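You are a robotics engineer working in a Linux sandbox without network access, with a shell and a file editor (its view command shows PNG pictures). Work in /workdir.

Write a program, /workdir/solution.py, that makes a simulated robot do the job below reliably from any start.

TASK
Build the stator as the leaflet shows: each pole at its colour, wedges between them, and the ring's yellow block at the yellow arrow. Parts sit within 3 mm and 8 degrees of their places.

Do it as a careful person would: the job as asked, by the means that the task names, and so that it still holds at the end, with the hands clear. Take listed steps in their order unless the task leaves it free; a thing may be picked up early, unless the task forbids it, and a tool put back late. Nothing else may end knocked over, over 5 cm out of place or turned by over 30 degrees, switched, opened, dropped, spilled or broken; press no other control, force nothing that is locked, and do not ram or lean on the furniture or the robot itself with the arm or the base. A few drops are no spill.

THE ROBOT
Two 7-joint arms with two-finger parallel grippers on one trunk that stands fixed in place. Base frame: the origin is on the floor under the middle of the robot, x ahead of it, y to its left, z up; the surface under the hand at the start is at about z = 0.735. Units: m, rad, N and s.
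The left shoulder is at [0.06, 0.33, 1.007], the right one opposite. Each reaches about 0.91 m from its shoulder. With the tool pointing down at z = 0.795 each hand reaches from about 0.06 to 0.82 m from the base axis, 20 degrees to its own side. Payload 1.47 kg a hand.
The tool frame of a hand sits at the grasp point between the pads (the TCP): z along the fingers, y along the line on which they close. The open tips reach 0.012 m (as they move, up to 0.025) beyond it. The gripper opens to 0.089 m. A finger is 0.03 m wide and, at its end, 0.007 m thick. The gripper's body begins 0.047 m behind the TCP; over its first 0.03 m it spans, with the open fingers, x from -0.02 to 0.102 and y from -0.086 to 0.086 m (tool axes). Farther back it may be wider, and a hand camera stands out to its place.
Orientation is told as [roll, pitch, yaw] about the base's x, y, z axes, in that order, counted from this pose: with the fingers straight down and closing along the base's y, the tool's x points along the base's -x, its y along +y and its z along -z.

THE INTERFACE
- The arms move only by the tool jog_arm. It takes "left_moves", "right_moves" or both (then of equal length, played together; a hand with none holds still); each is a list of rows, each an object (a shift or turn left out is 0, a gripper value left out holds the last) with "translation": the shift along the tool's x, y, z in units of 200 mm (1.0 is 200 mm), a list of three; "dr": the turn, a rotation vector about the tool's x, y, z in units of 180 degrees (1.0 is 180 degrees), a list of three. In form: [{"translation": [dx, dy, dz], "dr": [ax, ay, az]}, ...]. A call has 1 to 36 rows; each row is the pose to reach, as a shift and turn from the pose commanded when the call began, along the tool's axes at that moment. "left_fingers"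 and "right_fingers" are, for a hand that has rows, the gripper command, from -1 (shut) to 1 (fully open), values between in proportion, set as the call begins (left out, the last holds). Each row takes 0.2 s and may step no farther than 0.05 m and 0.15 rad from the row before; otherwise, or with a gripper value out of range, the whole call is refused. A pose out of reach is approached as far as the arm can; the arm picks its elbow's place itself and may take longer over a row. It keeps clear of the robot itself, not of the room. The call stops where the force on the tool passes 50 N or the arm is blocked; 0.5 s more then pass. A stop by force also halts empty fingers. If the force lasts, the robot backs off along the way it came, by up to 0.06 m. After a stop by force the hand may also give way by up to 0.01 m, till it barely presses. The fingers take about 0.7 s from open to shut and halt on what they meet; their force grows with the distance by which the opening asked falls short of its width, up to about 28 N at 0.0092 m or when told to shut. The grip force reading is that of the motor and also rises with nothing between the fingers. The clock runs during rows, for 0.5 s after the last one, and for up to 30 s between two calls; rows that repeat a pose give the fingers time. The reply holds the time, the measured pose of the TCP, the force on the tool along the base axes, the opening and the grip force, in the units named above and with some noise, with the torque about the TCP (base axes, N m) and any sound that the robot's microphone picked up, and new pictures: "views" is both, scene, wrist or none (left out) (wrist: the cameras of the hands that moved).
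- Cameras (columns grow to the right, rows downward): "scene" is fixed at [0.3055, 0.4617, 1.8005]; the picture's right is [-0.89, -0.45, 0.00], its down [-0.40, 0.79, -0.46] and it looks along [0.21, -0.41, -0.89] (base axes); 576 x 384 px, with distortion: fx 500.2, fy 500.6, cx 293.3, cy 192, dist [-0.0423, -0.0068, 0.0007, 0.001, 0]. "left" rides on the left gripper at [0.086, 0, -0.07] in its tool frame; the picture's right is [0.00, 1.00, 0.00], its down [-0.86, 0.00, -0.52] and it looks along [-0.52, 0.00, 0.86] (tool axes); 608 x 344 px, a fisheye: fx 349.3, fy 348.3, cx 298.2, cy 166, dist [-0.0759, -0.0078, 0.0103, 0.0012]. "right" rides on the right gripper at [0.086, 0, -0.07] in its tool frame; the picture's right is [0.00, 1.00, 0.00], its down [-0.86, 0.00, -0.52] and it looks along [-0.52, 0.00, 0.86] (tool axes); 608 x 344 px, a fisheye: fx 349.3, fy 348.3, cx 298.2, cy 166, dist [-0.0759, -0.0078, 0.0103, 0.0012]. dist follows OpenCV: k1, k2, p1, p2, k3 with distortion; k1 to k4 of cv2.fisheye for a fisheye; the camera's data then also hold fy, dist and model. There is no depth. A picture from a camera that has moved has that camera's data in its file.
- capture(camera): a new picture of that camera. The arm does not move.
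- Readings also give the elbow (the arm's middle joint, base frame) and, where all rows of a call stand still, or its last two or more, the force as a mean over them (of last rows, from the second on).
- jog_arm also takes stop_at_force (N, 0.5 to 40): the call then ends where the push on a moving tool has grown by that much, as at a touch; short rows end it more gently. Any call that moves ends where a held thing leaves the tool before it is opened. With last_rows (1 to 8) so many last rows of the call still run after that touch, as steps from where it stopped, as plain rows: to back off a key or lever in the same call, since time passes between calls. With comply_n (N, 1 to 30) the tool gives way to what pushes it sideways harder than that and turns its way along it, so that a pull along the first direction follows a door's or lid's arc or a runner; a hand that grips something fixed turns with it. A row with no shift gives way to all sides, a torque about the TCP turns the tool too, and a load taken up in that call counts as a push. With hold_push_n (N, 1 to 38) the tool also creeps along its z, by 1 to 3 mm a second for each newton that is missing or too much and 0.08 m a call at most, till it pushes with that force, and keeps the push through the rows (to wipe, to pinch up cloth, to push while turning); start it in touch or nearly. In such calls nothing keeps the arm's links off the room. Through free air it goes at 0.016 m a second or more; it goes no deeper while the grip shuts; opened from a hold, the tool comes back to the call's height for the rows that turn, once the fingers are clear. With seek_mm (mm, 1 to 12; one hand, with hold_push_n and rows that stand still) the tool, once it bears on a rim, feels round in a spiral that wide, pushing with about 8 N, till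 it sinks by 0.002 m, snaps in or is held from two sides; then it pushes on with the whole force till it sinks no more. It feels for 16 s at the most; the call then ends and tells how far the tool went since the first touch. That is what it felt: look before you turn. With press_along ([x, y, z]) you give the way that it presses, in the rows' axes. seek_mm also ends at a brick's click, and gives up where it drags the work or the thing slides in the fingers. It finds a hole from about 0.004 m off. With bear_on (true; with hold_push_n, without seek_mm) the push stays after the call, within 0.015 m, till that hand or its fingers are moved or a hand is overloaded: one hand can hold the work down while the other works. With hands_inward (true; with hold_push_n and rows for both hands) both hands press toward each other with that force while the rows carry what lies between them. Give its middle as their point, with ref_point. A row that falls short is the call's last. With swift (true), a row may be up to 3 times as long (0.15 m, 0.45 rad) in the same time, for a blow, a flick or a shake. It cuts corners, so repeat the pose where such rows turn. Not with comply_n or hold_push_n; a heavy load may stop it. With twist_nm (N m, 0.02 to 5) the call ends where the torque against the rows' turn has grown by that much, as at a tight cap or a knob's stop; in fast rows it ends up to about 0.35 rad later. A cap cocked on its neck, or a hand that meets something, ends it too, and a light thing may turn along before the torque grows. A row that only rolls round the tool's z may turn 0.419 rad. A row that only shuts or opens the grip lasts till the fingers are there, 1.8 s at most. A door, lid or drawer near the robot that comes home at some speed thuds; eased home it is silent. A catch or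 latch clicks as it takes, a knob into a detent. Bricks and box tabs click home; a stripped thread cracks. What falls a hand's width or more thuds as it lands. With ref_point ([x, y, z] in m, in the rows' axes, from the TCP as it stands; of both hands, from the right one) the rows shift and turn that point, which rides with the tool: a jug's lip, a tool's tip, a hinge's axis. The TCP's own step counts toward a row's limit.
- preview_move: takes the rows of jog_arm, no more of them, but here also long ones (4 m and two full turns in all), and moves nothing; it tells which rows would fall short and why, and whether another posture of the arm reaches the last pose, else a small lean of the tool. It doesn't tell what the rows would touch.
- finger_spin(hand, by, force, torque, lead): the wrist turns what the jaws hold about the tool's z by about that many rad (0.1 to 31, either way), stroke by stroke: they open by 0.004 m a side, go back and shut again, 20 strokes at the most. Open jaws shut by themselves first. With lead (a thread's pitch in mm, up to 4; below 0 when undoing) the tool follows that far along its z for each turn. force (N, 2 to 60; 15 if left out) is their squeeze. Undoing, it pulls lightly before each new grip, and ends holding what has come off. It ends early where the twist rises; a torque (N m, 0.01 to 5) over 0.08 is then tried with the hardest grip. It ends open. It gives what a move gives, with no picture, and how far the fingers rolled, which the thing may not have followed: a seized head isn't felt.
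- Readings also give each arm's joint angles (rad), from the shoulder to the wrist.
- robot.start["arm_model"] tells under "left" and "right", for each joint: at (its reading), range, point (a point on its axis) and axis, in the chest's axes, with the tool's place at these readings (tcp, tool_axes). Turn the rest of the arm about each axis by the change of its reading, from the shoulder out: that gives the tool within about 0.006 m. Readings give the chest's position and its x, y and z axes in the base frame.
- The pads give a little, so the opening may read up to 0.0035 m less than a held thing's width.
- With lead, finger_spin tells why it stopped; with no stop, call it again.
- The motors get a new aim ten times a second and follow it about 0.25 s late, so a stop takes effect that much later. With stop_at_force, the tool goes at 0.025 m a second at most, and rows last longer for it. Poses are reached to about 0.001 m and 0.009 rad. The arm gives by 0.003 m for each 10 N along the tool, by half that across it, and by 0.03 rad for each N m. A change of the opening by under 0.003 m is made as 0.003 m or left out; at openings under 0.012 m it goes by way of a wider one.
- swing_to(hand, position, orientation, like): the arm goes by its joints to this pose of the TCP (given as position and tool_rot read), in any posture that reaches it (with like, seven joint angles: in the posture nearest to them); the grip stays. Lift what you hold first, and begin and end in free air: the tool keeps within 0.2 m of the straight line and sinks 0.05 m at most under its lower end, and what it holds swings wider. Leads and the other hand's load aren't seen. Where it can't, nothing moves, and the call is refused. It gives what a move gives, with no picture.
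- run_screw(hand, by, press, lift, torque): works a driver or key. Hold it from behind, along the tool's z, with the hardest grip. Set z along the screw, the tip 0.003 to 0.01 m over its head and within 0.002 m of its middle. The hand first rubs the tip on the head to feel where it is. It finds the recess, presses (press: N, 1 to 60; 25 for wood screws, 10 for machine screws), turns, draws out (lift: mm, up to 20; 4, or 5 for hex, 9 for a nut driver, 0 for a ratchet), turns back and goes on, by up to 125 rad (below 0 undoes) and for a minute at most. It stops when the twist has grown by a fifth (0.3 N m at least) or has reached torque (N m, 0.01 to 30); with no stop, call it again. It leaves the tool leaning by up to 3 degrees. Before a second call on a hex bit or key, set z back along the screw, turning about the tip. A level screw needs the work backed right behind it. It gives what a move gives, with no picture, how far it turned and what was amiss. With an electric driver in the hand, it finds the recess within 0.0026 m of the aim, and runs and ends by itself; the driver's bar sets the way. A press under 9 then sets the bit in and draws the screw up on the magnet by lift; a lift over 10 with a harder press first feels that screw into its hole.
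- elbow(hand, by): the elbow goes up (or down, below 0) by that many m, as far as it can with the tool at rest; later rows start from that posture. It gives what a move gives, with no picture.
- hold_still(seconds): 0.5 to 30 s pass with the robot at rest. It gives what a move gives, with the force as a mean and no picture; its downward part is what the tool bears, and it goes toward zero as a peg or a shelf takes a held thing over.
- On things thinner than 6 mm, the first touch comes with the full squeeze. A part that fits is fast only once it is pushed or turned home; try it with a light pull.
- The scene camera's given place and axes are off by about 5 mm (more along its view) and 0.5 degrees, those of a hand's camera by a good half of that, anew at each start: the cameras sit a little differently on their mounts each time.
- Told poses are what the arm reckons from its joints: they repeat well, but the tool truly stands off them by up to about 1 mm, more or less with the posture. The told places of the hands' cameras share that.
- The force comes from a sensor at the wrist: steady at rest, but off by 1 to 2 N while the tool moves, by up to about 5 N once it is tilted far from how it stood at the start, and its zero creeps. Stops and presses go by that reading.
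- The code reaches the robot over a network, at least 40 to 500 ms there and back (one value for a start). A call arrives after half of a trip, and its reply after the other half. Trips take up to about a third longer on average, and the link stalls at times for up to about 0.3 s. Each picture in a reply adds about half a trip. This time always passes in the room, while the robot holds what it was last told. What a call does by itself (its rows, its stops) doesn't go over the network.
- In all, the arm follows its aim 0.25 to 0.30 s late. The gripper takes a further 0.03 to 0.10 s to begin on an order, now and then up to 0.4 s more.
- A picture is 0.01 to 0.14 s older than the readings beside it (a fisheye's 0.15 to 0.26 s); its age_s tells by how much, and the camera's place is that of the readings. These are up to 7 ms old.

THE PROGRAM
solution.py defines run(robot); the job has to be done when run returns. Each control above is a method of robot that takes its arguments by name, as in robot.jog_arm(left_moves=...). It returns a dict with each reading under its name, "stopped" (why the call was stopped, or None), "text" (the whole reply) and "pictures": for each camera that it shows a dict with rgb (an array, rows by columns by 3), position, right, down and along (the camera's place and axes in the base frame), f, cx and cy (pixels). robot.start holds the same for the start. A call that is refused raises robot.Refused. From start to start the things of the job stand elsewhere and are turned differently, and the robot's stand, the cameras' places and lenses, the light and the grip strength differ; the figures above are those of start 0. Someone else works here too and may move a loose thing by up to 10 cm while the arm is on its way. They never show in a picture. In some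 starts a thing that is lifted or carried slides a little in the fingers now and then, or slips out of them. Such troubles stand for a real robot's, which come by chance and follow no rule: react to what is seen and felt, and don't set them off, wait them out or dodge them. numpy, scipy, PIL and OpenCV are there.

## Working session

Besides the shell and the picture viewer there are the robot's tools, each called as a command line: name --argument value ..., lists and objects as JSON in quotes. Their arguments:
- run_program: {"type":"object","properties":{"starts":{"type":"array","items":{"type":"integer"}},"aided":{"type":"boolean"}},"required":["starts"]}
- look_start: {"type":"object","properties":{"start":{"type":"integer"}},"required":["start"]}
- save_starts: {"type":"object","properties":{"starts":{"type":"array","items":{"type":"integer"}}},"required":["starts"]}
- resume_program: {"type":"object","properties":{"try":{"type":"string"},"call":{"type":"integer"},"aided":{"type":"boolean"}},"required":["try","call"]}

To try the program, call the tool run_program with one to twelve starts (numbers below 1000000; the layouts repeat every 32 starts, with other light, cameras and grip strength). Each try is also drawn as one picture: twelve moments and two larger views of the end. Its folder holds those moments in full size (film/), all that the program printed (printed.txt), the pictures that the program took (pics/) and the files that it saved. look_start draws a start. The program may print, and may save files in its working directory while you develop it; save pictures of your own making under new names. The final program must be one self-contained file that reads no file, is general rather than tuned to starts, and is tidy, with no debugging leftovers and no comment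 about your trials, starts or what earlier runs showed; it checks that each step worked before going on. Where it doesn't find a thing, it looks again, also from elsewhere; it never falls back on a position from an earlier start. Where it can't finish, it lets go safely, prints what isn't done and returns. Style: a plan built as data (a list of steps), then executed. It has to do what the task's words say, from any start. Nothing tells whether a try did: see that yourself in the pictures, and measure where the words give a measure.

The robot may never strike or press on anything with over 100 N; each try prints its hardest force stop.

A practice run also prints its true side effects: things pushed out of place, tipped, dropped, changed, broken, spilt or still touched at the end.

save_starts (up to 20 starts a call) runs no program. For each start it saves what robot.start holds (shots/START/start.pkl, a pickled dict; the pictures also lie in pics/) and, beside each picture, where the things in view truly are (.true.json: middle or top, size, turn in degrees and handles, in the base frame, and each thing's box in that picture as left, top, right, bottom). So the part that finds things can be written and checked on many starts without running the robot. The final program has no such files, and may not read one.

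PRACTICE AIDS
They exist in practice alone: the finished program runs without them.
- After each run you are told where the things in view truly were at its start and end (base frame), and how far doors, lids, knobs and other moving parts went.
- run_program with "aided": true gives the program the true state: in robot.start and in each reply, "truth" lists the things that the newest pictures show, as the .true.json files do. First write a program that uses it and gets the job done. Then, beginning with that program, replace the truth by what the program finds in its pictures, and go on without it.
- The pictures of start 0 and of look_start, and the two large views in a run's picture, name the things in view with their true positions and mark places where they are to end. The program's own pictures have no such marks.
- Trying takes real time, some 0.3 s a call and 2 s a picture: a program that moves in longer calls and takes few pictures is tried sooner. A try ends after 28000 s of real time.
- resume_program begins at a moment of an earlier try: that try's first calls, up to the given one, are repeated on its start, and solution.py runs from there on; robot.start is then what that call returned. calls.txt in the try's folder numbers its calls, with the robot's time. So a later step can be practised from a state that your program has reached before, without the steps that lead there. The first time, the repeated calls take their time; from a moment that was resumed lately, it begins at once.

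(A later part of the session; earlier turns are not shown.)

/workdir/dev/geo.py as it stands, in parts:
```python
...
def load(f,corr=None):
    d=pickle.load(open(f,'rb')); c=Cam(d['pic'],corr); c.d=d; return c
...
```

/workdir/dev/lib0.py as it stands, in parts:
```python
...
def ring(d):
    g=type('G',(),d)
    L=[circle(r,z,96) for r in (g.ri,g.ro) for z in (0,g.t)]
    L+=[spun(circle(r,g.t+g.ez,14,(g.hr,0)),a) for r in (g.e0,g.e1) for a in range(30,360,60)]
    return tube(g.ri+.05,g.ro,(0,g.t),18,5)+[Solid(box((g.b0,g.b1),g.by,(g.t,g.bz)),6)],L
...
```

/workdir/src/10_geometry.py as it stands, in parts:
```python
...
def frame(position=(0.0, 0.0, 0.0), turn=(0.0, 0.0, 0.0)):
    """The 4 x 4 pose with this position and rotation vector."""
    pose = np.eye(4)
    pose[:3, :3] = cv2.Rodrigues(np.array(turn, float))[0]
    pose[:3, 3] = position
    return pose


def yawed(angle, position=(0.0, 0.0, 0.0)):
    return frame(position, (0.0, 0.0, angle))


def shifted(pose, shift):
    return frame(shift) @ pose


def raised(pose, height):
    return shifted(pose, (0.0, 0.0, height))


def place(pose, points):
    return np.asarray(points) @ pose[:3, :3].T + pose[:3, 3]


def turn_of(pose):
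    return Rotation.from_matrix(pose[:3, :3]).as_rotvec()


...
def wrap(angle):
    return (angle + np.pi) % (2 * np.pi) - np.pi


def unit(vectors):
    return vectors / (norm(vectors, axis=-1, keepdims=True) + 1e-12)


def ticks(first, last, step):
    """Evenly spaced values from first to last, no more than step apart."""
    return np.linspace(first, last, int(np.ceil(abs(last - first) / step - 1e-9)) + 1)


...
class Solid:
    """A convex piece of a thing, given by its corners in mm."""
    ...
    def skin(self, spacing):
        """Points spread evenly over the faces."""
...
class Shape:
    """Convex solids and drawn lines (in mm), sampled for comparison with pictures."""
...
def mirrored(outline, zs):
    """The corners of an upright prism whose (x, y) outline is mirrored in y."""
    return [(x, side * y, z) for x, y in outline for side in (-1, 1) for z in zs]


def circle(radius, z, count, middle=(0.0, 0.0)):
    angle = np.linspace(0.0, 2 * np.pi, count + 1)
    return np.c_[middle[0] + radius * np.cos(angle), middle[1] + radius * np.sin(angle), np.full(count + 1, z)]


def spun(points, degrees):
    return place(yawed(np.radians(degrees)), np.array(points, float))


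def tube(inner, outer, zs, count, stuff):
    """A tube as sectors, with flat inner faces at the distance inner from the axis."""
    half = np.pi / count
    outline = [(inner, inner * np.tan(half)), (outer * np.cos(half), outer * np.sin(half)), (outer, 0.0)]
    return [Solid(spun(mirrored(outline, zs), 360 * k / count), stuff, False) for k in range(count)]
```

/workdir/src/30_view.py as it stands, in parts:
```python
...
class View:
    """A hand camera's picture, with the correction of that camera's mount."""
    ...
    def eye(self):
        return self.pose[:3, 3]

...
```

View /workdir/view/a.png

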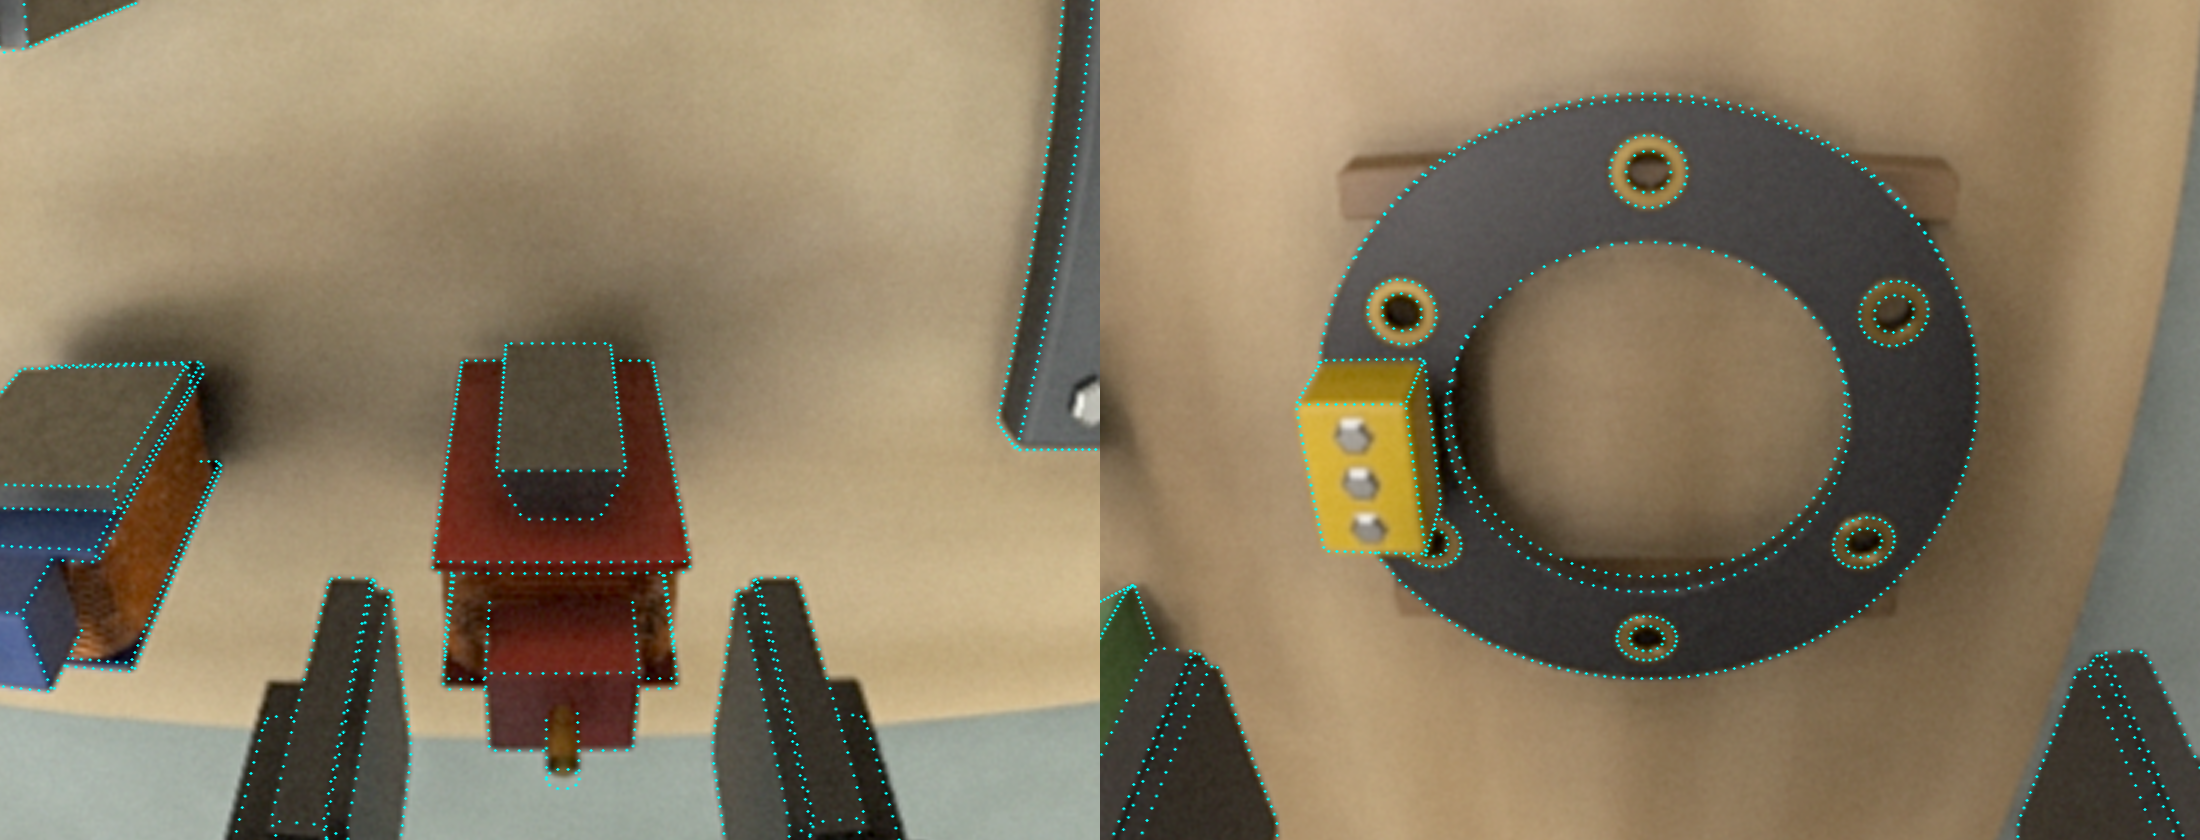

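```bash
cd /workdir; cat > src/00_head.py <<'E'
"""Build the six-pole stator: red, white and blue poles, then the wedges, then the ring.

Every part is found by fitting its known shape to the hand cameras' pictures. Before a part goes
in, it is measured in the fingers against the yoke in one and the same picture; it is then lowered
by feel, and looked at again where it sits.
"""
from dataclasses import dataclass

import cv2
import numpy as np
from numpy.linalg import inv, norm
from scipy.optimize import linear_sum_assignment
from scipy.spatial import ConvexHull
from scipy.spatial.transform import Rotation

MM = 0.001
DEGREE = np.pi / 180
UP = np.array([0.0, 0.0, 1.0])
BENCH_Z = 0.735
BOARD_Z = BENCH_Z + 12 * MM


class Setback(Exception):
    """Something did not go as expected; the step has to look again and start over."""


E
cat > src/20_kit.py <<'E'
# ---------------------------------------------------------------- the kit (shapes in mm)

YOKE_FLOOR = 10.0 * MM
YOKE_RIM = 56.1 * MM
YOKE_PLATE = 86.0 * MM
BOARD_HALF = np.array([165.0, 440.0]) * MM
BLOCK_TOP = 64.8 * MM
DOVETAIL_FOOT = 8.5 * MM
PIN_TOP = 75.0 * MM
TAGS = {"red": (30, 210), "white": (90, 270), "blue": (150, 330)}  # degrees round the yoke; the arrow is at 180


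def yoke_shape():
    top, corner = YOKE_RIM / MM, 58.0 * np.tan(np.pi / 12)
    slot = [(58.0, -corner), (58.0, -5.12), (65.22, -8.39), (65.22, 8.39), (58.0, 5.12), (58.0, corner)]
    slot.append(spun((58.0, corner, 0.0), 30)[:2])
    tag = [(67.39, -9.08), (74.52, -9.08), (74.52, 9.08), (67.39, 9.08), (67.39, -9.08)]
    arrow = [(-60.73, 0.0), (-74.59, 9.28), (-74.59, -9.28), (-60.73, 0.0)]
    lines = [circle(76.6, top, 240), np.array([(x, y, top + 0.24) for x, y in arrow])]
    for angle in range(30, 360, 60):
        lines += [spun([(x, y, top) for x, y in slot], angle), spun([(x, y, top + 0.24) for x, y in tag], angle)]
    plate = Solid(box((-85.55, 85.55), 85.55, (0.0, 9.85)), "dark")
    return Shape([*tube(58.0, 76.6, (9.85, top), 12, "dark"), plate], lines, spacing=2 * MM, grain=10 * MM)


def pole_shape(colour):
    """A pole standing on z = 0, with its dovetail toward +x."""
    coil = [(x, side * y, z) for x in (-11.1, 7.05) for side in (-1, 1)
            for y, z in ((10.0, 1.5), (14.0, 5.5), (14.0, 47.5), (10.0, 51.5))]
    pin = np.vstack([circle(radius, z, 10, (-4.87, 0.0)) for radius, z in ((1.9, 60.0), (1.9, 73.3), (1.0, 75.0))])
    return Shape([Solid(box((-16.82, -12.85), 15.95, (8.5, 44.0)), "steel"),
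                  Solid(box((-12.85, -11.1), 15.36, (0.0, 52.8)), colour),
                  Solid(coil, "copper", outlined=False),
                  Solid(box((7.05, 8.75), 15.38, (0.0, 52.8)), colour),
                  Solid(mirrored([(8.75, 4.74), (15.97, 7.87)], (8.5, 44.0)), "steel"),
                  Solid(box((-11.65, 1.92), 8.8, (50.0, 64.8)), colour),
                  Solid(pin, "brass")])


def wedge_shape():
    """A wedge standing on z = 0, with its wide face toward +x; its two ends are alike."""
    body = mirrored([(-7.8, 5.6), (7.8, 13.93)], (5.2, 59.5))
    ends = mirrored([(-6.2, 4.75), (6.9, 11.96)], (0.0, 64.7))
    return Shape([Solid(body + ends, "green")])


def ring_shape():
    """The ring lying on z = 0, with its yellow block toward -x."""
    lines = [circle(radius, z, round(3 * radius)) for radius in (32.97, 54.86) for z in (0.0, 4.45)]
    lines += [spun(circle(radius, 4.8, 14, (44.0, 0.0)), angle)
              for radius in (3.27, 5.64) for angle in range(30, 360, 60)]
    block = Solid(box((-52.66, -35.32), 13.69, (4.45, 19.25)), "yellow")
    return Shape([*tube(33.02, 54.86, (0.0, 4.45), 18, "dark"), block], lines, grain=4.5 * MM)


def finger_shape():
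    """A finger with its pad on y = 0 and its tip at z = 0, in the tool's axes."""
    def slab(half, ys, end, radius):
        outline = [(half, -38.0), (half, end - radius), (half - 0.29 * radius, end - 0.29 * radius),
                   (half - radius, end)]
        return [(side * x, y, z) for x, z in outline for side in (-1, 1) for y in ys]

    return Shape([Solid(slab(14.57, (0.0, 2.05), -1.0, 2.2), "dark"),
                  Solid(slab(15.8, (2.05, 6.93), 0.0, 3.2), "dark"),
                  Solid(slab(10.5, (6.93, 12.0), -14.0, 3.2), "dark", outlined=False),
                  Solid(box((-16.0, 16.0), 9.0, (-65.0, -38.0)) + np.array([0.0, 9.0, 0.0]), "dark", outlined=False)],
                 grain=4 * MM)


YOKE = yoke_shape()
FINGER = finger_shape()
FULL_OPENING = 0.0888
HAND_BODY = Solid(box((-25.0, 102.0), 86.0, (-100.0, -47.0)), "dark").skin(15 * MM)


def tip_reach(opening):
    """How far the tips stand beyond the TCP; the fingers swing on links 55 mm long."""
    return np.sqrt(0.055 ** 2 - (opening / 2 - 0.0089) ** 2) - 0.030


def finger_poses(tool, opening):
    return [tool @ yawed(angle) @ frame((0.0, opening / 2, tip_reach(opening))) for angle in (0.0, np.pi)]


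def hand_points(opening):
    """Points on the fingers and the gripper's body, in the tool frame."""
    finger = np.vstack([FINGER.corners, FINGER.skin])
    return np.vstack([HAND_BODY, *(place(pose, finger) for pose in finger_poses(np.eye(4), opening))])


@dataclass(eq=False)
class Grip:
    """A way to hold a part: the tool's pose in the part's frame and the width between the pads."""
    tool: np.ndarray
    width: float
    cost: float


def top_grips(middle, lowest, width, headings, cost=0.0):
    """Grips from above that reach down to z = lowest (mm), upright or leaning with the camera raised."""
    grips = []
    for heading in headings:
        for lean in np.radians([0, 10, 20, 30, 40]):
            corner = frame(np.array([-12.6 / (1 + 5 * lean), 0.0, lowest + 3.2]) * MM, (0.0, -lean, 0.0))
            tool = frame((12.6 * MM, 0.0, tip_reach(width * MM) - 3.2 * MM), (np.pi, 0.0, 0.0))
            spot = yawed(heading * DEGREE, (middle * MM, 0.0, 0.0))
            grips.append(Grip(spot @ corner @ tool, width * MM, cost + 2.0 * lean ** 2))
    return grips


@dataclass(eq=False)
class Kind:
    """A kind of part: its shape, its telling colour, its grips and its seats in the yoke's frame."""
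    name: str
    shape: Shape
    colour: str
    grips: list
    seats: list


def seats_round(angles, radius):
    return [yawed(angle * DEGREE) @ frame((radius * MM, 0.0, YOKE_FLOOR)) for angle in angles]


POLE_GRIPS = top_grips(-4.87, 54.5, 18.0, (0, 180)) + top_grips(-4.87, 54.5, 14.0, (90, 270), cost=0.3)
RED, WHITE, BLUE = POLES = [Kind(f"{colour} pole", pole_shape(colour), colour, POLE_GRIPS, seats_round(angles, 48.87))
                            for colour, angles in TAGS.items()]
WEDGE = Kind("wedge", wedge_shape(), "green", top_grips(0.0, 49.0, 15.6, (90, 270)),
             seats_round(range(0, 360, 60), 49.3))
RING = Kind("ring", ring_shape(), "yellow", top_grips(-44.0, 6.5, 17.6, (90, 270)),
            [frame((0.0, 0.0, YOKE_FLOOR + BLOCK_TOP))])
KINDS = [*POLES, WEDGE, RING]


@dataclass(eq=False)
class Part:
    kind: Kind
    pose: np.ndarray
    seat: int | None = None

    @property
    def middle(self):
        return place(self.pose, self.kind.shape.middle)


E
cat > src/50_hand.py <<'E'
# ---------------------------------------------------------------- moving

DOWN = np.diag([-1.0, 1.0, -1.0])
ARM_LENGTH = 0.649  # shoulder to wrist centre, stretched
WRIST_BEHIND, WRIST_ASIDE = 0.247, 0.076  # where the wrist centre lies from the TCP


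def between(start, end, share):
    """The pose that lies this share of the straight way from start to end."""
    step = inv(start) @ end
    return start @ frame(step[:3, 3] * share, turn_of(step) * share)


def heading_of(tool):
    """The way that the camera's side of the hand faces, taken from the closing line."""
    return np.arctan2(tool[1, 1], tool[0, 1]) + np.pi / 2


class Hand:
    """One arm with its gripper and its camera."""

    def __init__(self, robot, side):
        self.robot, self.side = robot, side
        self.read(robot.start)
        self.aim = self.pose
        self.shoulder = np.add(robot.start["chest position"], (0.06, 0.33 if side == "left" else -0.33, 0.0))
        self.camera = inv(self.pose) @ View(robot.start["pictures"][side]).told
        self.mount = np.eye(4)

    def read(self, reply):
        self.pose = frame(reply[f"{self.side}_position"])
        self.pose[:3, :3] = Rotation.from_euler("xyz", reply[f"{self.side}_tool_rot"]).as_matrix() @ DOWN
        self.force = np.array(reply.get(f"{self.side}_mean force", reply[f"{self.side}_contact_force"]))
        self.opening = reply[f"{self.side}_opening"]
        self.joints = np.array(reply[f"{self.side}_joint angles"])
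        self.reply = reply

    def reach(self, tools):
        """For tool poses: the arm's spare length, and the wrist's turn from the middle of its range."""
        back = tools[..., :3, 3] - WRIST_BEHIND * tools[..., :3, 2] - self.shoulder
        x, y, z = np.moveaxis(np.einsum("...i,...ij->...j", back, tools[..., :3, :3]), -1, 0)
        return ARM_LENGTH - np.hypot(np.hypot(x, y) - WRIST_ASIDE, z), np.arctan2(y, x)

    def within_reach(self, tool, spare):
        """The pose, drawn toward the shoulder as far as is needed to leave some spare length."""
        for _ in range(3):
            tool = shifted(tool, unit((self.shoulder - tool[:3, 3]) * (1, 1, 0)) * max(0.0, spare - self.reach(tool)[0]))
        return tool

    def play(self, poses, opening=None, **options):
        """Go through the poses, one a row. False if the arm was stopped or fell short."""
        for first in range(0, len(poses), 20):
            batch = poses[first:first + 20]
            steps = [inv(self.aim) @ pose for pose in batch]
            options[f"{self.side}_moves"] = [{"translation": (step[:3, 3] / 0.2).tolist(),
                                              "dr": (turn_of(step) / np.pi).tolist()} for step in steps]
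            if opening is not None:
                options[f"{self.side}_fingers"] = float(np.clip(2 * opening / FULL_OPENING - 1, -1, 1))
            self.read(self.robot.jog_arm(**options))
            miss = inv(batch[-1]) @ self.pose
            if self.reply["stopped"] or norm(miss[:3, 3]) > 5 * MM or norm(turn_of(miss)) > 0.04:
                self.aim = self.aim_after_stop([self.aim, *batch])
                return False
            self.aim = batch[-1]
        return True

    def aim_after_stop(self, way):
        """A stop leaves the commanded pose on the way, as far along as the tool got."""
        poses = [between(a, b, share) for a, b in zip(way, way[1:])
                 for share in ticks(0, 1, 0.2 * MM / (norm(a[:3, 3] - b[:3, 3]) + 0.2 * MM))]
        nearest = min(poses, key=lambda pose: norm(pose[:3, 3] - self.pose[:3, 3]))
        miss = inv(nearest) @ self.pose
        return nearest if norm(miss[:3, 3]) < 2 * MM and norm(turn_of(miss)) < 0.02 else self.pose

    def rows(self, way, stride):
        """Rows along a list of poses, from the commanded pose on."""
        way = [self.aim, *way]
        steps = [inv(a) @ b for a, b in zip(way, way[1:])]
        length = np.cumsum([0.0] + [max(norm(step[:3, 3]) / stride, norm(turn_of(step)) / 0.13, 1e-6) for step in steps])
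        places = np.interp(ticks(0.0, length[-1], 1.0)[1:], length, np.arange(len(way)))
        legs = np.minimum(places.astype(int), len(steps) - 1)
        return [between(way[leg], way[leg + 1], at - leg) for leg, at in zip(legs, places)]

    def move(self, tool, stride=0.03, **options):
        """Go straight to a pose."""
        return self.play(self.rows([tool], stride), **options)

    def feel(self, tool, force, stride=0.005):
        """Go straight toward a pose till something pushes back. True if nothing did."""
        return self.move(tool, stride, stop_at_force=force)

    def crossing(self, start, end):
        """Poses from start to end that stay in reach and turn the wrist within its range."""
        turn = wrap(heading_of(end) - heading_of(start))
        wrist_turn = self.reach(end)[1] - self.reach(start)[1]
        turn += 2 * np.pi * np.round((wrist_turn - turn) / (2 * np.pi))
        spare = min(0.02, self.reach(start)[0], self.reach(end)[0])
        way = []
        for share in np.linspace(0.0, 1.0, 41):
            pose = yawed(turn * share) @ between(start, yawed(-turn) @ end, share)
            pose[:3, 3] = start[:3, 3] + (end[:3, 3] - start[:3, 3]) * share
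            way.append(self.within_reach(pose, spare))
        return way

    def travel(self, tool, clear_z, load=np.zeros((0, 3)), **options):
        """Rise, cross over and end above the pose, with the hand and its load (tool frame) over clear_z."""
        points = np.vstack([hand_points(self.opening), load])

        def lifted(pose):
            return raised(pose, max(0.0, clear_z - place(pose, points)[:, 2].min()))

        start = self.within_reach(lifted(self.aim), 2 * MM)
        way = [lifted(pose) for pose in self.crossing(start, lifted(tool))]
        return self.move(way[0]) and self.play(self.rows(way, 0.03 if len(load) else 0.045), **options)

    def set_fingers(self, opening):
        self.play([self.aim] * 3, opening)

    def look(self):
        """A picture taken at rest."""
        self.play([self.aim] * 2, views="wrist")
        view = View(self.reply["pictures"][self.side], self.mount)
        view.blockers = [(FINGER, pose) for pose in finger_poses(self.pose, self.opening)]
        return view

    def viewpoint(self, target, distance, heading, slant=0.0):
        """The tool pose whose camera looks at the target from the heading's side, slant off the vertical."""
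        camera = yawed(heading, target) @ frame(turn=(0.0, slant, 0.0)) @ raised(np.eye(4), distance)
        camera[:3, :3] = camera[:3, :3] @ np.array([[0.0, -1.0, 0.0], [-1.0, 0.0, 0.0], [0.0, 0.0, -1.0]])
        return self.within_reach(camera @ inv(self.camera), 0.02)

    def bearing(self, point):
        """The direction from the shoulder to a point."""
        return np.arctan2(point[1] - self.shoulder[1], point[0] - self.shoulder[0])


E
cat > dev/build.sh <<'E'
#!/bin/bash
# build.sh [extra files appended]
cd /workdir; python3 - "$@" <<'P'
import glob,sys
parts=[open(f).read().strip('\n') for f in sorted(glob.glob('src/*.py'))+sys.argv[1:]]
open('solution.py','w').write('\n\n\n'.join(parts)+'\n')
P
E
chmod +x dev/build.sh
cat > dev/t_survey.py <<'E'
import pickle
def run(robot):
    hands=[Hand(robot,s) for s in ('left','right')]
    k=[0]
    def snap(h,name):
        v=h.look(); pickle.dump({a:b for a,b in h.reply.items()},open(f'{name}_{h.side}.pkl','wb'))
        print(name,h.side,h.joints,np.round(h.reach(h.pose),3),((inv(h.aim)@h.pose)[:3,3]*1000).round(1),turn_of(inv(h.aim)@h.pose).round(3),h.reply['clock'],(inv(h.camera)@inv(h.pose)@v.told)[:3,3].round(4),turn_of(inv(h.camera)@inv(h.pose)@v.told).round(4))
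        return h.reply['truth']
    def park(h):
        s=1 if h.side=='left' else -1
        print(h.travel(h.viewpoint((0.45,s*0.5,0.75),0.38,s*0.3,0.3),0.86),h.reply['stopped'],h.joints)
    park(hands[1])
    for h in hands:
        s=1 if h.side=='left' else -1
        print(h.travel(h.viewpoint((0.62,s*0.1,0.75),0.42,0,0),0.86),h.reply['stopped'])
        t=snap(h,'high'); y=np.array([a['centre'] for a in t if 'yoke' in a['name']][0])
        print(h.travel(h.viewpoint(y+(-0.04,s*0.17,0),0.33,0,0),0.86),h.reply['stopped']); snap(h,'mid')
        for j,d in enumerate((-1.0,0,1.0)):
            print(h.travel(h.viewpoint(y+(0,0,0.03),0.21,h.bearing(y)+d,0),0.86),h.reply['stopped']); snap(h,f'cal{j}')
        park(h)
E
dev/build.sh dev/t_survey.py; python3 -c "
import time; t=time.time(); import solution as S; print(time.time()-t, len(S.YOKE.edge),len(S.RED.shape.edge),len(S.RED.shape.skin),len(S.WEDGE.shape.skin),len(S.RING.shape.skin),len(S.hand_points(0.04)))
import pickle,numpy as np
for i in range(4):
    r=type('R',(),{'start':pickle.load(open(f'shots/{i}/start.pkl','rb'))})
    for s in ('left','right'):
        h=S.Hand(r,s); print(h.camera[:3,3].round(4),S.turn_of(h.camera).round(3),h.reach(h.pose),h.joints[6],r.start['pictures'][s]['f'])
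print(h.viewpoint((0.62,0.1,0.75),0.42,0,0).round(3))
"
```

```text
0.4713428020477295 1381 1046 2846 834 976 1787
[ 0.0873 -0.0003 -0.0694] [-0.426 -0.427  1.528] (np.float64(0.17908612237449134), np.float64(2.3946372939058005)) 2.36 349.3
[ 0.0859  0.0009 -0.0695] [-0.427 -0.426  1.528] (np.float64(0.21558949667234134), np.float64(2.697060520097383)) -2.466 349.3
[ 0.0861  0.0005 -0.0697] [-0.427 -0.425  1.527] (np.float64(0.14421814413470413), np.float64(2.4715107204343805)) 2.456 349.3
[ 0.086  -0.0006 -0.0692] [-0.428 -0.425  1.526] (np.float64(0.23685858237620955), np.float64(2.9560769531220674)) -2.466 349.3
[ 0.0871  0.0004 -0.0696] [-0.426 -0.424  1.528] (np.float64(0.18396957584815365), np.float64(-2.599976892207599)) -2.602 349.3
[ 0.0854  0.0002 -0.0691] [-0.426 -0.424  1.528] (np.float64(0.22532245833058973), np.float64(2.884754897318136)) -2.428 349.3
[ 0.0857 -0.0005 -0.0694] [-0.425 -0.427  1.526] (np.float64(0.17574520828249102), np.float64(-2.6068326072922896)) -2.609 349.3
[ 0.087   0.     -0.0693] [-0.425 -0.426  1.527] (np.float64(0.19969312228153496), np.float64(3.0124678194749985)) -2.421 349.3
[[ 8.560e-01 -2.000e-03  5.170e-01  5.810e-01]
 [-2.000e-03 -1.000e+00 -1.000e-03  1.000e-01]
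 [ 5.170e-01 -0.000e+00 -8.560e-01  1.066e+00]
 [ 0.000e+00  0.000e+00  0.000e+00  1.000e+00]]
```

```bash
cd /workdir; cat > dev/chk.py <<'E'
import sys; sys.path.insert(0,'/workdir/dev')
from lib0 import *
dim,x=pickle.load(open('/workdir/dev/ba.pkl','rb'))
files=sorted(glob.glob('/workdir/runs/005_start0/[LR]*.pkl'))+sorted(glob.glob('/workdir/runs/006_start0/Lfing*.pkl'))+['/workdir/runs/006_start0/Lpre.pkl','/workdir/runs/006_start0/Lat.pkl']
CAM=np.eye(4); a=np.arctan2(0.5165,0.8563); CAM[:3,:3]=np.array([[0,1,0],[-np.cos(a),0,-np.sin(a)],[-np.sin(a),0,np.cos(a)]]).T; CAM[:3,3]=[0.086,0,-0.0695]
np.set_printoptions(linewidth=200,suppress=True)
for i,f in enumerate(files):
    d=pickle.load(open(f,'rb')); v=View(d['pic']); s='left' if f.split('/')[-1][0]=='L' else 'right'
    T=frame(d['last'][s+'_position']); T[:3,:3]=Rotation.from_euler('xyz',d['last'][s+'_tool_rot']).as_matrix()@np.diag([-1,1,-1.])
    e=x[14+6*i:20+6*i]; A=v.told@inv(CAM); Bt=v.told@frame(e[:3],e[3:])@inv(CAM)
    if i%2==0 or i>42: print(f.split('/')[-1][:-4].ljust(8),'camtool-tool',((A-T)[:3,3]*1000).round(1),(turn_of(A@inv(T))*1000).round(1),' true-camtool',((Bt-A)[:3,3]*1000).round(1),(turn_of(Bt@inv(A))*1000).round(1))
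E
python3 dev/chk.py
```

```text
Lpole0   camtool-tool [-0.7 -0.1  0. ] [ 0.6 -0.2 -0.6]  true-camtool [ 0.7 -0.   0. ] [ 0.1 -0.3 -0.2]
Lpole2   camtool-tool [-0.5 -0.6  0.2] [-1.   1.3  2.9]  true-camtool [0.4 0.2 0.1] [-0.4  0.2 -0.9]
Lpole4   camtool-tool [-0.7 -0.6 -0.1] [-0.1  1.  -0.5]  true-camtool [ 0.3  0.2 -0.3] [ 0.1 -1.3  0.9]
Lpole6   camtool-tool [-0.7 -0.3 -0.1] [0.1 0.  5.1]  true-camtool [0.2 0.1 0.2] [-0.8 -0.8  0.6]
Lpole8   camtool-tool [-1.1 -0.7 -0. ] [ 0.4 -0.4  3.1]  true-camtool [0.5 0.3 0.2] [0.2 0.7 0.5]
Lyoke1   camtool-tool [-1.1 -0.6  0.4] [ 0.6 -2.4 -3. ]  true-camtool [ 0.7  0.2 -0.1] [ 0.1 -1.7  0.5]
Lyoke3   camtool-tool [-0.9 -0.5 -0.1] [-0.6 -1.6 -1.2]  true-camtool [0.7 0.2 0.2] [-0.5 -0.3  0.6]
Lyoke5   camtool-tool [-0.  -1.  -0.1] [1.2 0.5 2.4]  true-camtool [ 0.3  0.2 -0. ] [-0.8 -1.6  0.5]
Lyoke7   camtool-tool [-0.8 -0.4  0. ] [-0.9 -1.3 -2. ]  true-camtool [0.6 0.1 0.1] [-0.8 -1.  -0. ]
Lyoke9   camtool-tool [-0.4 -0.3  0.2] [-1.1 -1.4  0.2]  true-camtool [ 0.4  0.2 -0.2] [-1.1 -2.6  0.6]
Rring1   camtool-tool [ 0.5  0.8 -0.2] [-1.3 -1.5  3.3]  true-camtool [-0.3 -0.2  0.2] [0.7 1.1 0.2]
Rring3   camtool-tool [ 0.5  0.8 -0.4] [1.  0.4 1.4]  true-camtool [-0.4 -0.4 -0.4] [-0.3  0.4  0.4]
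Rring5   camtool-tool [ 0.   0.8 -0.5] [ 1.3 -0.2  1.7]  true-camtool [-0.2 -0.1 -0. ] [-0.5 -0.4 -0.8]
Rwedge1  camtool-tool [ 0.5  0.7 -0.2] [ 0.5 -0.7 -0.7]  true-camtool [-0.4 -0.5  0.1] [-1.   0.7  0.6]
Rwedge3  camtool-tool [ 0.8  0.8 -0.1] [-0.8 -0.5 -1.3]  true-camtool [-0.5 -0.4  0.1] [-1.4 -0.2 -0.5]
Rwedge5  camtool-tool [ 0.7  0.7 -0.2] [ 0.4 -1.1 -0. ]  true-camtool [-0.5 -0.5 -0.3] [-0.  -0.3 -0.4]
Rwedge7  camtool-tool [ 0.5  1.3 -0.3] [-0.8 -1.2 -0.9]  true-camtool [ 0.1 -0.7 -0.3] [-1.2  0.6 -0.5]
Ryoke0   camtool-tool [ 0.   1.  -0.1] [ 2.8 -3.5 -0.4]  true-camtool [-0.6 -0.3 -0.1] [-0.5  0.2  0.6]
Ryoke2   camtool-tool [ 0.5  0.6 -0.2] [-0.7  0.2  2. ]  true-camtool [-0.8 -0.2 -0.1] [0.4 0.3 1. ]
Ryoke5   camtool-tool [ 0.7  1.  -0.1] [-0.6  1.8  2.5]  true-camtool [-1.  -0.4 -0.3] [ 0.4 -0.5  1.1]
Ryoke7   camtool-tool [ 0.7  0.4 -0.3] [-0.2  0.7 -0. ]  true-camtool [-1.  -0.3  0. ] [-0.3  0.   1. ]
Ryoke9   camtool-tool [ 0.5  0.8 -0.1] [1.9 0.5 1.6]  true-camtool [-0.9 -0.2 -0.2] [ 0.4 -2.   0.5]
Lfing00  camtool-tool [-0.6 -0.6  0.3] [-0.2 -0.2 -0.9]  true-camtool [ 0.3 -0.2 -0.3] [-0.1 -0.2  0.4]
Lfing20  camtool-tool [-0.6 -0.6  0.3] [-0.2 -0.2 -1. ]  true-camtool [ 0.3 -0.2 -0.3] [-0.1 -0.2  0.5]
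Lfing30  camtool-tool [-0.6 -0.5  0.3] [-0.2 -0.1 -1. ]  true-camtool [ 0.4 -0.1 -0.2] [-0.  -0.1  0.3]
Lfing40  camtool-tool [-0.6 -0.6  0.3] [-0.2 -0.2 -1. ]  true-camtool [ 0.3 -0.2 -0.2] [-0.1 -0.2  0.5]
Lfing60  camtool-tool [-0.6 -0.6  0.3] [-0.2 -0.1 -0.9]  true-camtool [ 0.3 -0.1 -0.3] [-0.1 -0.1  0.2]
Lfing88  camtool-tool [-0.7 -0.5 -0.2] [-0.5 -1.  -0.8]  true-camtool [ 0.3 -0.1  0.1] [ 0.5 -0.3  0.6]
Lpre     camtool-tool [-0.3 -0.3  0.3] [-0.4 -0.9  1. ]  true-camtool [ 0.3 -0.   0.3] [ 1.3 -0.1 -0.5]
Lat      camtool-tool [-0.6 -0.5  0.6] [-0.5 -1.1 -1. ]  true-camtool [ 0.5  0.1 -0. ] [ 1.5 -0.7 -0.3]
```

run_program --starts '[1,2,3,4,5,6,7,10,13,16]' --aided true

```text
start 1: the program ran to its end; ended at 63 s after 38 calls; force stops 0; side effects: none; picture: runs/007_start1/film.png
truly, at the start (base frame, m): red wound pole middle [0.568, 0.165, 0.784], turned -90.0 degrees; green slot wedge middle [0.537, -0.15, 0.78], turned -90.0 degrees; white wound pole middle [0.642, 0.244, 0.784], turned 137.0 degrees; green slot wedge middle [0.537, -0.212, 0.78], turned -90.0 degrees; blue wound pole middle [0.565, 0.24, 0.784], turned 90.0 degrees; green slot wedge middle [0.537, -0.274, 0.78], turned -90.0 degrees; red wound pole middle [0.728, 0.166, 0.784], turned -136.0 degrees; green slot wedge middle [0.602, -0.15, 0.78], turned -90.0 degrees; white wound pole middle [0.747, 0.242, 0.784], turned 0.0 degrees; green slot wedge middle [0.602, -0.212, 0.78], turned -90.0 degrees; blue wound pole middle [0.647, 0.175, 0.784], turned -119.0 degrees; green slot wedge middle [0.602, -0.274, 0.78], turned -90.0 degrees; connection ring middle [0.722, -0.215, 0.767], turned -90.0 degrees; stator yoke middle [0.652, 0.0, 0.775], turned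 -90.0 degrees; stator kit board middle [0.652, 0.0, 0.757], turned -90.0 degrees
truly, at the end (base frame, m): red wound pole middle [0.568, 0.165, 0.784], turned -90.0 degrees; green slot wedge middle [0.537, -0.15, 0.78], turned -90.0 degrees; white wound pole middle [0.642, 0.244, 0.784], turned 137.0 degrees; green slot wedge middle [0.537, -0.212, 0.78], turned -90.0 degrees; blue wound pole middle [0.565, 0.24, 0.784], turned 90.0 degrees; green slot wedge middle [0.537, -0.274, 0.78], turned -90.0 degrees; red wound pole middle [0.728, 0.166, 0.784], turned -136.0 degrees; green slot wedge middle [0.602, -0.15, 0.78], turned -90.0 degrees; white wound pole middle [0.747, 0.242, 0.784], turned 0.0 degrees; green slot wedge middle [0.602, -0.212, 0.78], turned -90.0 degrees; blue wound pole middle [0.647, 0.175, 0.784], turned -119.0 degrees; green slot wedge middle [0.602, -0.274, 0.78], turned -90.0 degrees; connection ring middle [0.722, -0.215, 0.767], turned -90.0 degrees
True None [ 0.511 -0.316 -0.833  2.157 -0.276  0.969  0.103]
True None
high left [ 0.11  -0.035  0.367  1.981 -0.351  0.733  0.688] [0.194 0.447] [ 0.7  0.1 -0. ] [ 0.002  0.001 -0.001] 15.6 [-0.0011 -0.0005 -0.0001] [-0.     -0.0028  0.0001]
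True None
mid left [ 0.051 -0.098  0.281  2.25  -0.318  0.49   0.579] [0.259 0.35 ] [0.4 0.4 0.3] [ 0.002  0.001 -0.001] 18.8 [-0.0011 -0.0003  0.    ] [-0.     -0.0029 -0.0003]
True None
cal0 left [-0.026  0.595  0.45   1.567  0.34   0.84  -1.393] [ 0.108 -1.19 ] [ 0.  -0.3 -0.4] [-0.    -0.003  0.003] 23.7 [-0.0006  0.0007 -0.0001] [-0.0004 -0.0021  0.0002]
True None
cal1 left [ 0.572  0.344 -0.065  1.997  0.065  0.262 -0.052] [ 0.194 -0.007] [ 0.3 -0.1  0.3] [-0.002 -0.003  0.002] 27.9 [-0.0012  0.0003 -0.0001] [ 0.0009 -0.0031 -0.0012]
True None
cal2 left [ 1.182  0.639 -0.632  1.58  -0.19   0.812  1.295] [0.11 1.18] [0.6 0.4 0. ] [-0.002 -0.001  0.002] 32.0 [-0.0012 -0.0006 -0.0001] [ 0.0002 -0.0021 -0.0009]
True None [ 0.908 -0.557 -1.107  2.135 -0.597  1.082  0.342]
True None
high right [ 0.728 -0.037 -0.243  1.984 -0.379  0.737  0.712] [ 0.195 -0.452] [-0.5  0.2 -0.1] [ 0.001 -0.002  0.002] 41.5 [ 0.001  -0.0001 -0.0002] [ 0.0017 -0.0031  0.0011]
True None
mid right [ 0.648 -0.099 -0.309  2.246 -0.419  0.508  0.654] [ 0.259 -0.353] [-0.2  0.5  0.5] [-0.    -0.003  0.002] 44.6 [ 0.001   0.0002 -0.0003] [ 0.0029 -0.0041  0.0005]
True None
cal0 right [ 0.901  0.56  -0.267  1.573 -0.478  0.859  1.466] [ 0.111 -1.186] [ 1.   0.4 -0.1] [ 0.006 -0.001  0.001] 49.8 [ 0.0009 -0.0002 -0.0004] [ 0.0003 -0.0028  0.0001]
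True None
cal1 right [ 0.309  0.347  0.199  1.998 -0.208  0.262  0.154] [ 0.196 -0.002] [-0.2 -0.  -0.1] [-0.003 -0.001 -0.001] 53.9 [ 0.001   0.0005 -0.0001] [ 0.0031 -0.0025 -0.0005]
True None
cal2 right [-0.295  0.71   0.813  1.58   0.009  0.805 -1.19 ] [0.109 1.185] [ 0.3  0.  -0.3] [-0.002 -0.002 -0.003] 58.1 [ 0.0009  0.0007 -0.0003] [ 0.0025 -0.0026 -0.0013]
True None [-1.042 -0.248  0.574  2.161  0.22   0.956 -0.269]

start 2: the program ran to its end; ended at 67 s after 38 calls; force stops 0; side effects: none; picture: runs/007_start2/film.png
truly, at the start (base frame, m): red wound pole middle [0.518, 0.115, 0.784], turned -90.0 degrees; green slot wedge middle [0.487, -0.2, 0.78], turned -90.0 degrees; white wound pole middle [0.616, 0.207, 0.784], turned 71.0 degrees; green slot wedge middle [0.487, -0.262, 0.78], turned -90.0 degrees; blue wound pole middle [0.515, 0.19, 0.784], turned 90.0 degrees; green slot wedge middle [0.487, -0.324, 0.78], turned -90.0 degrees; red wound pole middle [0.698, 0.115, 0.784], turned -90.0 degrees; green slot wedge middle [0.552, -0.2, 0.78], turned -90.0 degrees; white wound pole middle [0.697, 0.192, 0.784], turned 0.0 degrees; green slot wedge middle [0.552, -0.262, 0.78], turned -90.0 degrees; blue wound pole middle [0.605, 0.115, 0.784], turned 90.0 degrees; green slot wedge middle [0.552, -0.324, 0.78], turned -90.0 degrees; connection ring middle [0.672, -0.265, 0.767], turned -90.0 degrees; stator yoke middle [0.602, -0.05, 0.775], turned -90.0 degrees; stator kit board middle [0.602, -0.05, 0.757], turned -90.0 degrees
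truly, at the end (base frame, m): red wound pole middle [0.518, 0.115, 0.784], turned -90.0 degrees; green slot wedge middle [0.487, -0.2, 0.78], turned -90.0 degrees; white wound pole middle [0.616, 0.207, 0.784], turned 71.0 degrees; green slot wedge middle [0.487, -0.262, 0.78], turned -90.0 degrees; blue wound pole middle [0.515, 0.19, 0.784], turned 90.0 degrees; green slot wedge middle [0.487, -0.324, 0.78], turned -90.0 degrees; red wound pole middle [0.698, 0.115, 0.784], turned -90.0 degrees; green slot wedge middle [0.552, -0.2, 0.78], turned -90.0 degrees; white wound pole middle [0.697, 0.192, 0.784], turned 0.0 degrees; green slot wedge middle [0.552, -0.262, 0.78], turned -90.0 degrees; blue wound pole middle [0.605, 0.115, 0.784], turned 90.0 degrees; green slot wedge middle [0.552, -0.324, 0.78], turned -90.0 degrees; connection ring middle [0.672, -0.265, 0.767], turned -90.0 degrees
True None [ 0.407 -0.288 -0.744  2.159 -0.222  0.96   0.068]
True None
high left [ 0.354 -0.037  0.126  1.986 -0.358  0.733  0.691] [0.195 0.446] [ 0.8 -0.2 -0.2] [-0.002  0.001  0.   ] 16.4 [-0.0008  0.002   0.0007] [-0.0019 -0.0039  0.0007]
True None
mid left [ 0.344 -0.183  0.134  2.325 -0.426  0.55   0.794] [0.28  0.488] [ 0.1 -0.4 -0.5] [-0.     0.001  0.   ] 19.7 [-0.0008  0.0019  0.0008] [-0.0022 -0.0022  0.0017]
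True None
cal0 left [ 0.332  0.501  0.108  1.639  0.597  0.88  -1.548] [ 0.126 -1.192] [-0.7  0.5 -0.3] [ 0.     0.001 -0.   ] 25.4 [0.0003 0.0014 0.0008] [-0.0022  0.0001 -0.0004]
True None
cal1 left [ 0.902  0.307 -0.286  2.063  0.253  0.25  -0.187] [0.212 0.001] [-0.2 -0.2 -0.3] [ 0.001 -0.001 -0.002] 29.9 [-0.0001  0.0018  0.0009] [-0.0034 -0.0029  0.0011]
True None
cal2 left [ 1.522  0.705 -0.916  1.665  0.056  0.778  1.152] [0.125 1.187] [-0.4 -0.1 -0.2] [ 0.001 -0.001  0.001] 34.4 [-0.001   0.0016  0.0004] [-0.0011 -0.0033  0.0002]
True None [ 1.141 -0.876 -1.148  2.101 -0.908  1.311  0.557]
True None
high right [ 0.649 -0.031 -0.162  1.974 -0.37   0.747  0.707] [ 0.192 -0.456] [-0.1 -0.1 -0.4] [-0.003 -0.004  0.005] 44.7 [-0.0006 -0.0012 -0.0005] [-0.001  -0.0028 -0.0012]
True None
mid right [ 0.592 -0.323 -0.319  2.447 -0.48   0.522  0.623] [ 0.314 -0.274] [-0.1 -0.1 -0.2] [-0.002 -0.004  0.   ] 48.4 [-0.0003 -0.0012 -0.0004] [-0.001  -0.0033 -0.0009]
True None
cal0 right [ 0.689  0.339 -0.014  1.866 -0.688  0.85   1.644] [ 0.174 -1.199] [-0.2  0.4  0.2] [ 0.001 -0.002  0.001] 52.6 [-0.0006 -0.0008 -0.0006] [-0.0012 -0.0024 -0.0001]
True None
cal1 right [ 0.192  0.152  0.274  2.271 -0.152  0.183  0.119] [ 0.262 -0.005] [-0.3  0.4 -0.7] [-0.002  0.002  0.003] 57.5 [ 0.0002 -0.0013 -0.0003] [-0.0016 -0.0038 -0.0008]
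True None
cal2 right [-0.346  0.419  0.702  1.892  0.347  0.744 -1.428] [0.174 1.195] [-0.7 -0.3 -0.4] [-0.    -0.004  0.001] 62.0 [ 0.0008 -0.0006 -0.0005] [ 0.0007 -0.0024 -0.0008]
True None [-0.923 -0.232  0.471  2.164  0.18   0.948 -0.234]

start 3: the program ran to its end; ended at 68 s after 38 calls; force stops 0; side effects: none; picture: runs/007_start3/film.png
truly, at the start (base frame, m): red wound pole middle [0.518, 0.115, 0.784], turned -90.0 degrees; green slot wedge middle [0.487, -0.2, 0.78], turned -90.0 degrees; white wound pole middle [0.607, 0.192, 0.784], turned 0.0 degrees; green slot wedge middle [0.487, -0.262, 0.78], turned -90.0 degrees; blue wound pole middle [0.501, 0.178, 0.784], turned 14.0 degrees; green slot wedge middle [0.487, -0.324, 0.78], turned -90.0 degrees; red wound pole middle [0.687, 0.122, 0.784], turned -18.0 degrees; green slot wedge middle [0.552, -0.2, 0.78], turned -90.0 degrees; white wound pole middle [0.697, 0.192, 0.784], turned 0.0 degrees; green slot wedge middle [0.552, -0.262, 0.78], turned -90.0 degrees; blue wound pole middle [0.622, 0.129, 0.784], turned -107.0 degrees; green slot wedge middle [0.552, -0.324, 0.78], turned -90.0 degrees; connection ring middle [0.672, -0.265, 0.767], turned -90.0 degrees; stator yoke middle [0.602, -0.05, 0.775], turned -90.0 degrees; stator kit board middle [0.602, -0.05, 0.757], turned -90.0 degrees
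truly, at the end (base frame, m): red wound pole middle [0.518, 0.115, 0.784], turned -90.0 degrees; green slot wedge middle [0.487, -0.2, 0.78], turned -90.0 degrees; white wound pole middle [0.607, 0.192, 0.784], turned 0.0 degrees; green slot wedge middle [0.487, -0.262, 0.78], turned -90.0 degrees; blue wound pole middle [0.501, 0.178, 0.784], turned 14.0 degrees; green slot wedge middle [0.487, -0.324, 0.78], turned -90.0 degrees; red wound pole middle [0.687, 0.122, 0.784], turned -18.0 degrees; green slot wedge middle [0.552, -0.2, 0.78], turned -90.0 degrees; white wound pole middle [0.697, 0.192, 0.784], turned 0.0 degrees; green slot wedge middle [0.552, -0.262, 0.78], turned -90.0 degrees; blue wound pole middle [0.622, 0.129, 0.784], turned -107.0 degrees; green slot wedge middle [0.552, -0.324, 0.78], turned -90.0 degrees; connection ring middle [0.672, -0.265, 0.767], turned -90.0 degrees
True None [ 0.552 -0.339 -0.864  2.164 -0.307  0.97   0.129]
True None
high left [ 0.34  -0.033  0.141  1.983 -0.361  0.73   0.695] [0.194 0.447] [ 0.6  0.2 -0.1] [-0.001  0.004 -0.001] 17.0 [ 0.0013 -0.0005 -0.0004] [-0.0006  0.0003 -0.0001]
True None
mid left [ 0.332 -0.18   0.148  2.323 -0.428  0.543  0.799] [0.279 0.489] [-0.3  0.2  0.2] [-0.001  0.004 -0.001] 20.6 [ 0.001  -0.0006 -0.0002] [-0.0005  0.0003 -0.0002]
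True None
cal0 left [ 0.325  0.501  0.124  1.639  0.586  0.874 -1.538] [ 0.125 -1.186] [-0.1 -0.1  0.2] [ 0.004 -0.003 -0.003] 26.3 [-0.0002 -0.0007 -0.0002] [0.0015 0.0004 0.0008]
True None
cal1 left [ 0.89   0.309 -0.272  2.061  0.253  0.243 -0.194] [ 0.211 -0.005] [ 0.2 -0.1  0.1] [0.001 0.002 0.003] 31.0 [ 0.0007 -0.0007 -0.0003] [0.001  0.0008 0.0014]
True None
cal2 left [ 1.517  0.702 -0.911  1.667  0.052  0.77   1.152] [0.125 1.186] [-0.8  0.3 -0.4] [-0.003 -0.001  0.001] 35.8 [ 0.0014 -0.0006 -0.0003] [-0.0008  0.0013  0.0014]
True None [ 1.147 -0.874 -1.154  2.096 -0.904  1.309  0.55 ]
True None
high right [ 0.808 -0.037 -0.319  1.983 -0.382  0.74   0.716] [ 0.195 -0.454] [0.3 0.  0.2] [ 0.001 -0.     0.003] 45.8 [-0.0003  0.0015  0.0007] [-0.0013  0.0005 -0.0002]
True None
mid right [ 0.714 -0.34  -0.436  2.449 -0.562  0.536  0.688] [ 0.316 -0.279] [-0.1 -0.1 -0.2] [-0.    -0.     0.003] 49.7 [-0.0002  0.0017  0.0005] [-0.0009 -0.     -0.0007]
True None
cal0 right [ 0.81   0.342 -0.145  1.873 -0.644  0.827  1.623] [ 0.175 -1.203] [-0.4  0.3  0.1] [ 0.001  0.003 -0.001] 53.9 [0.0003 0.0016 0.0004] [0.0011 0.0002 0.0006]
True None
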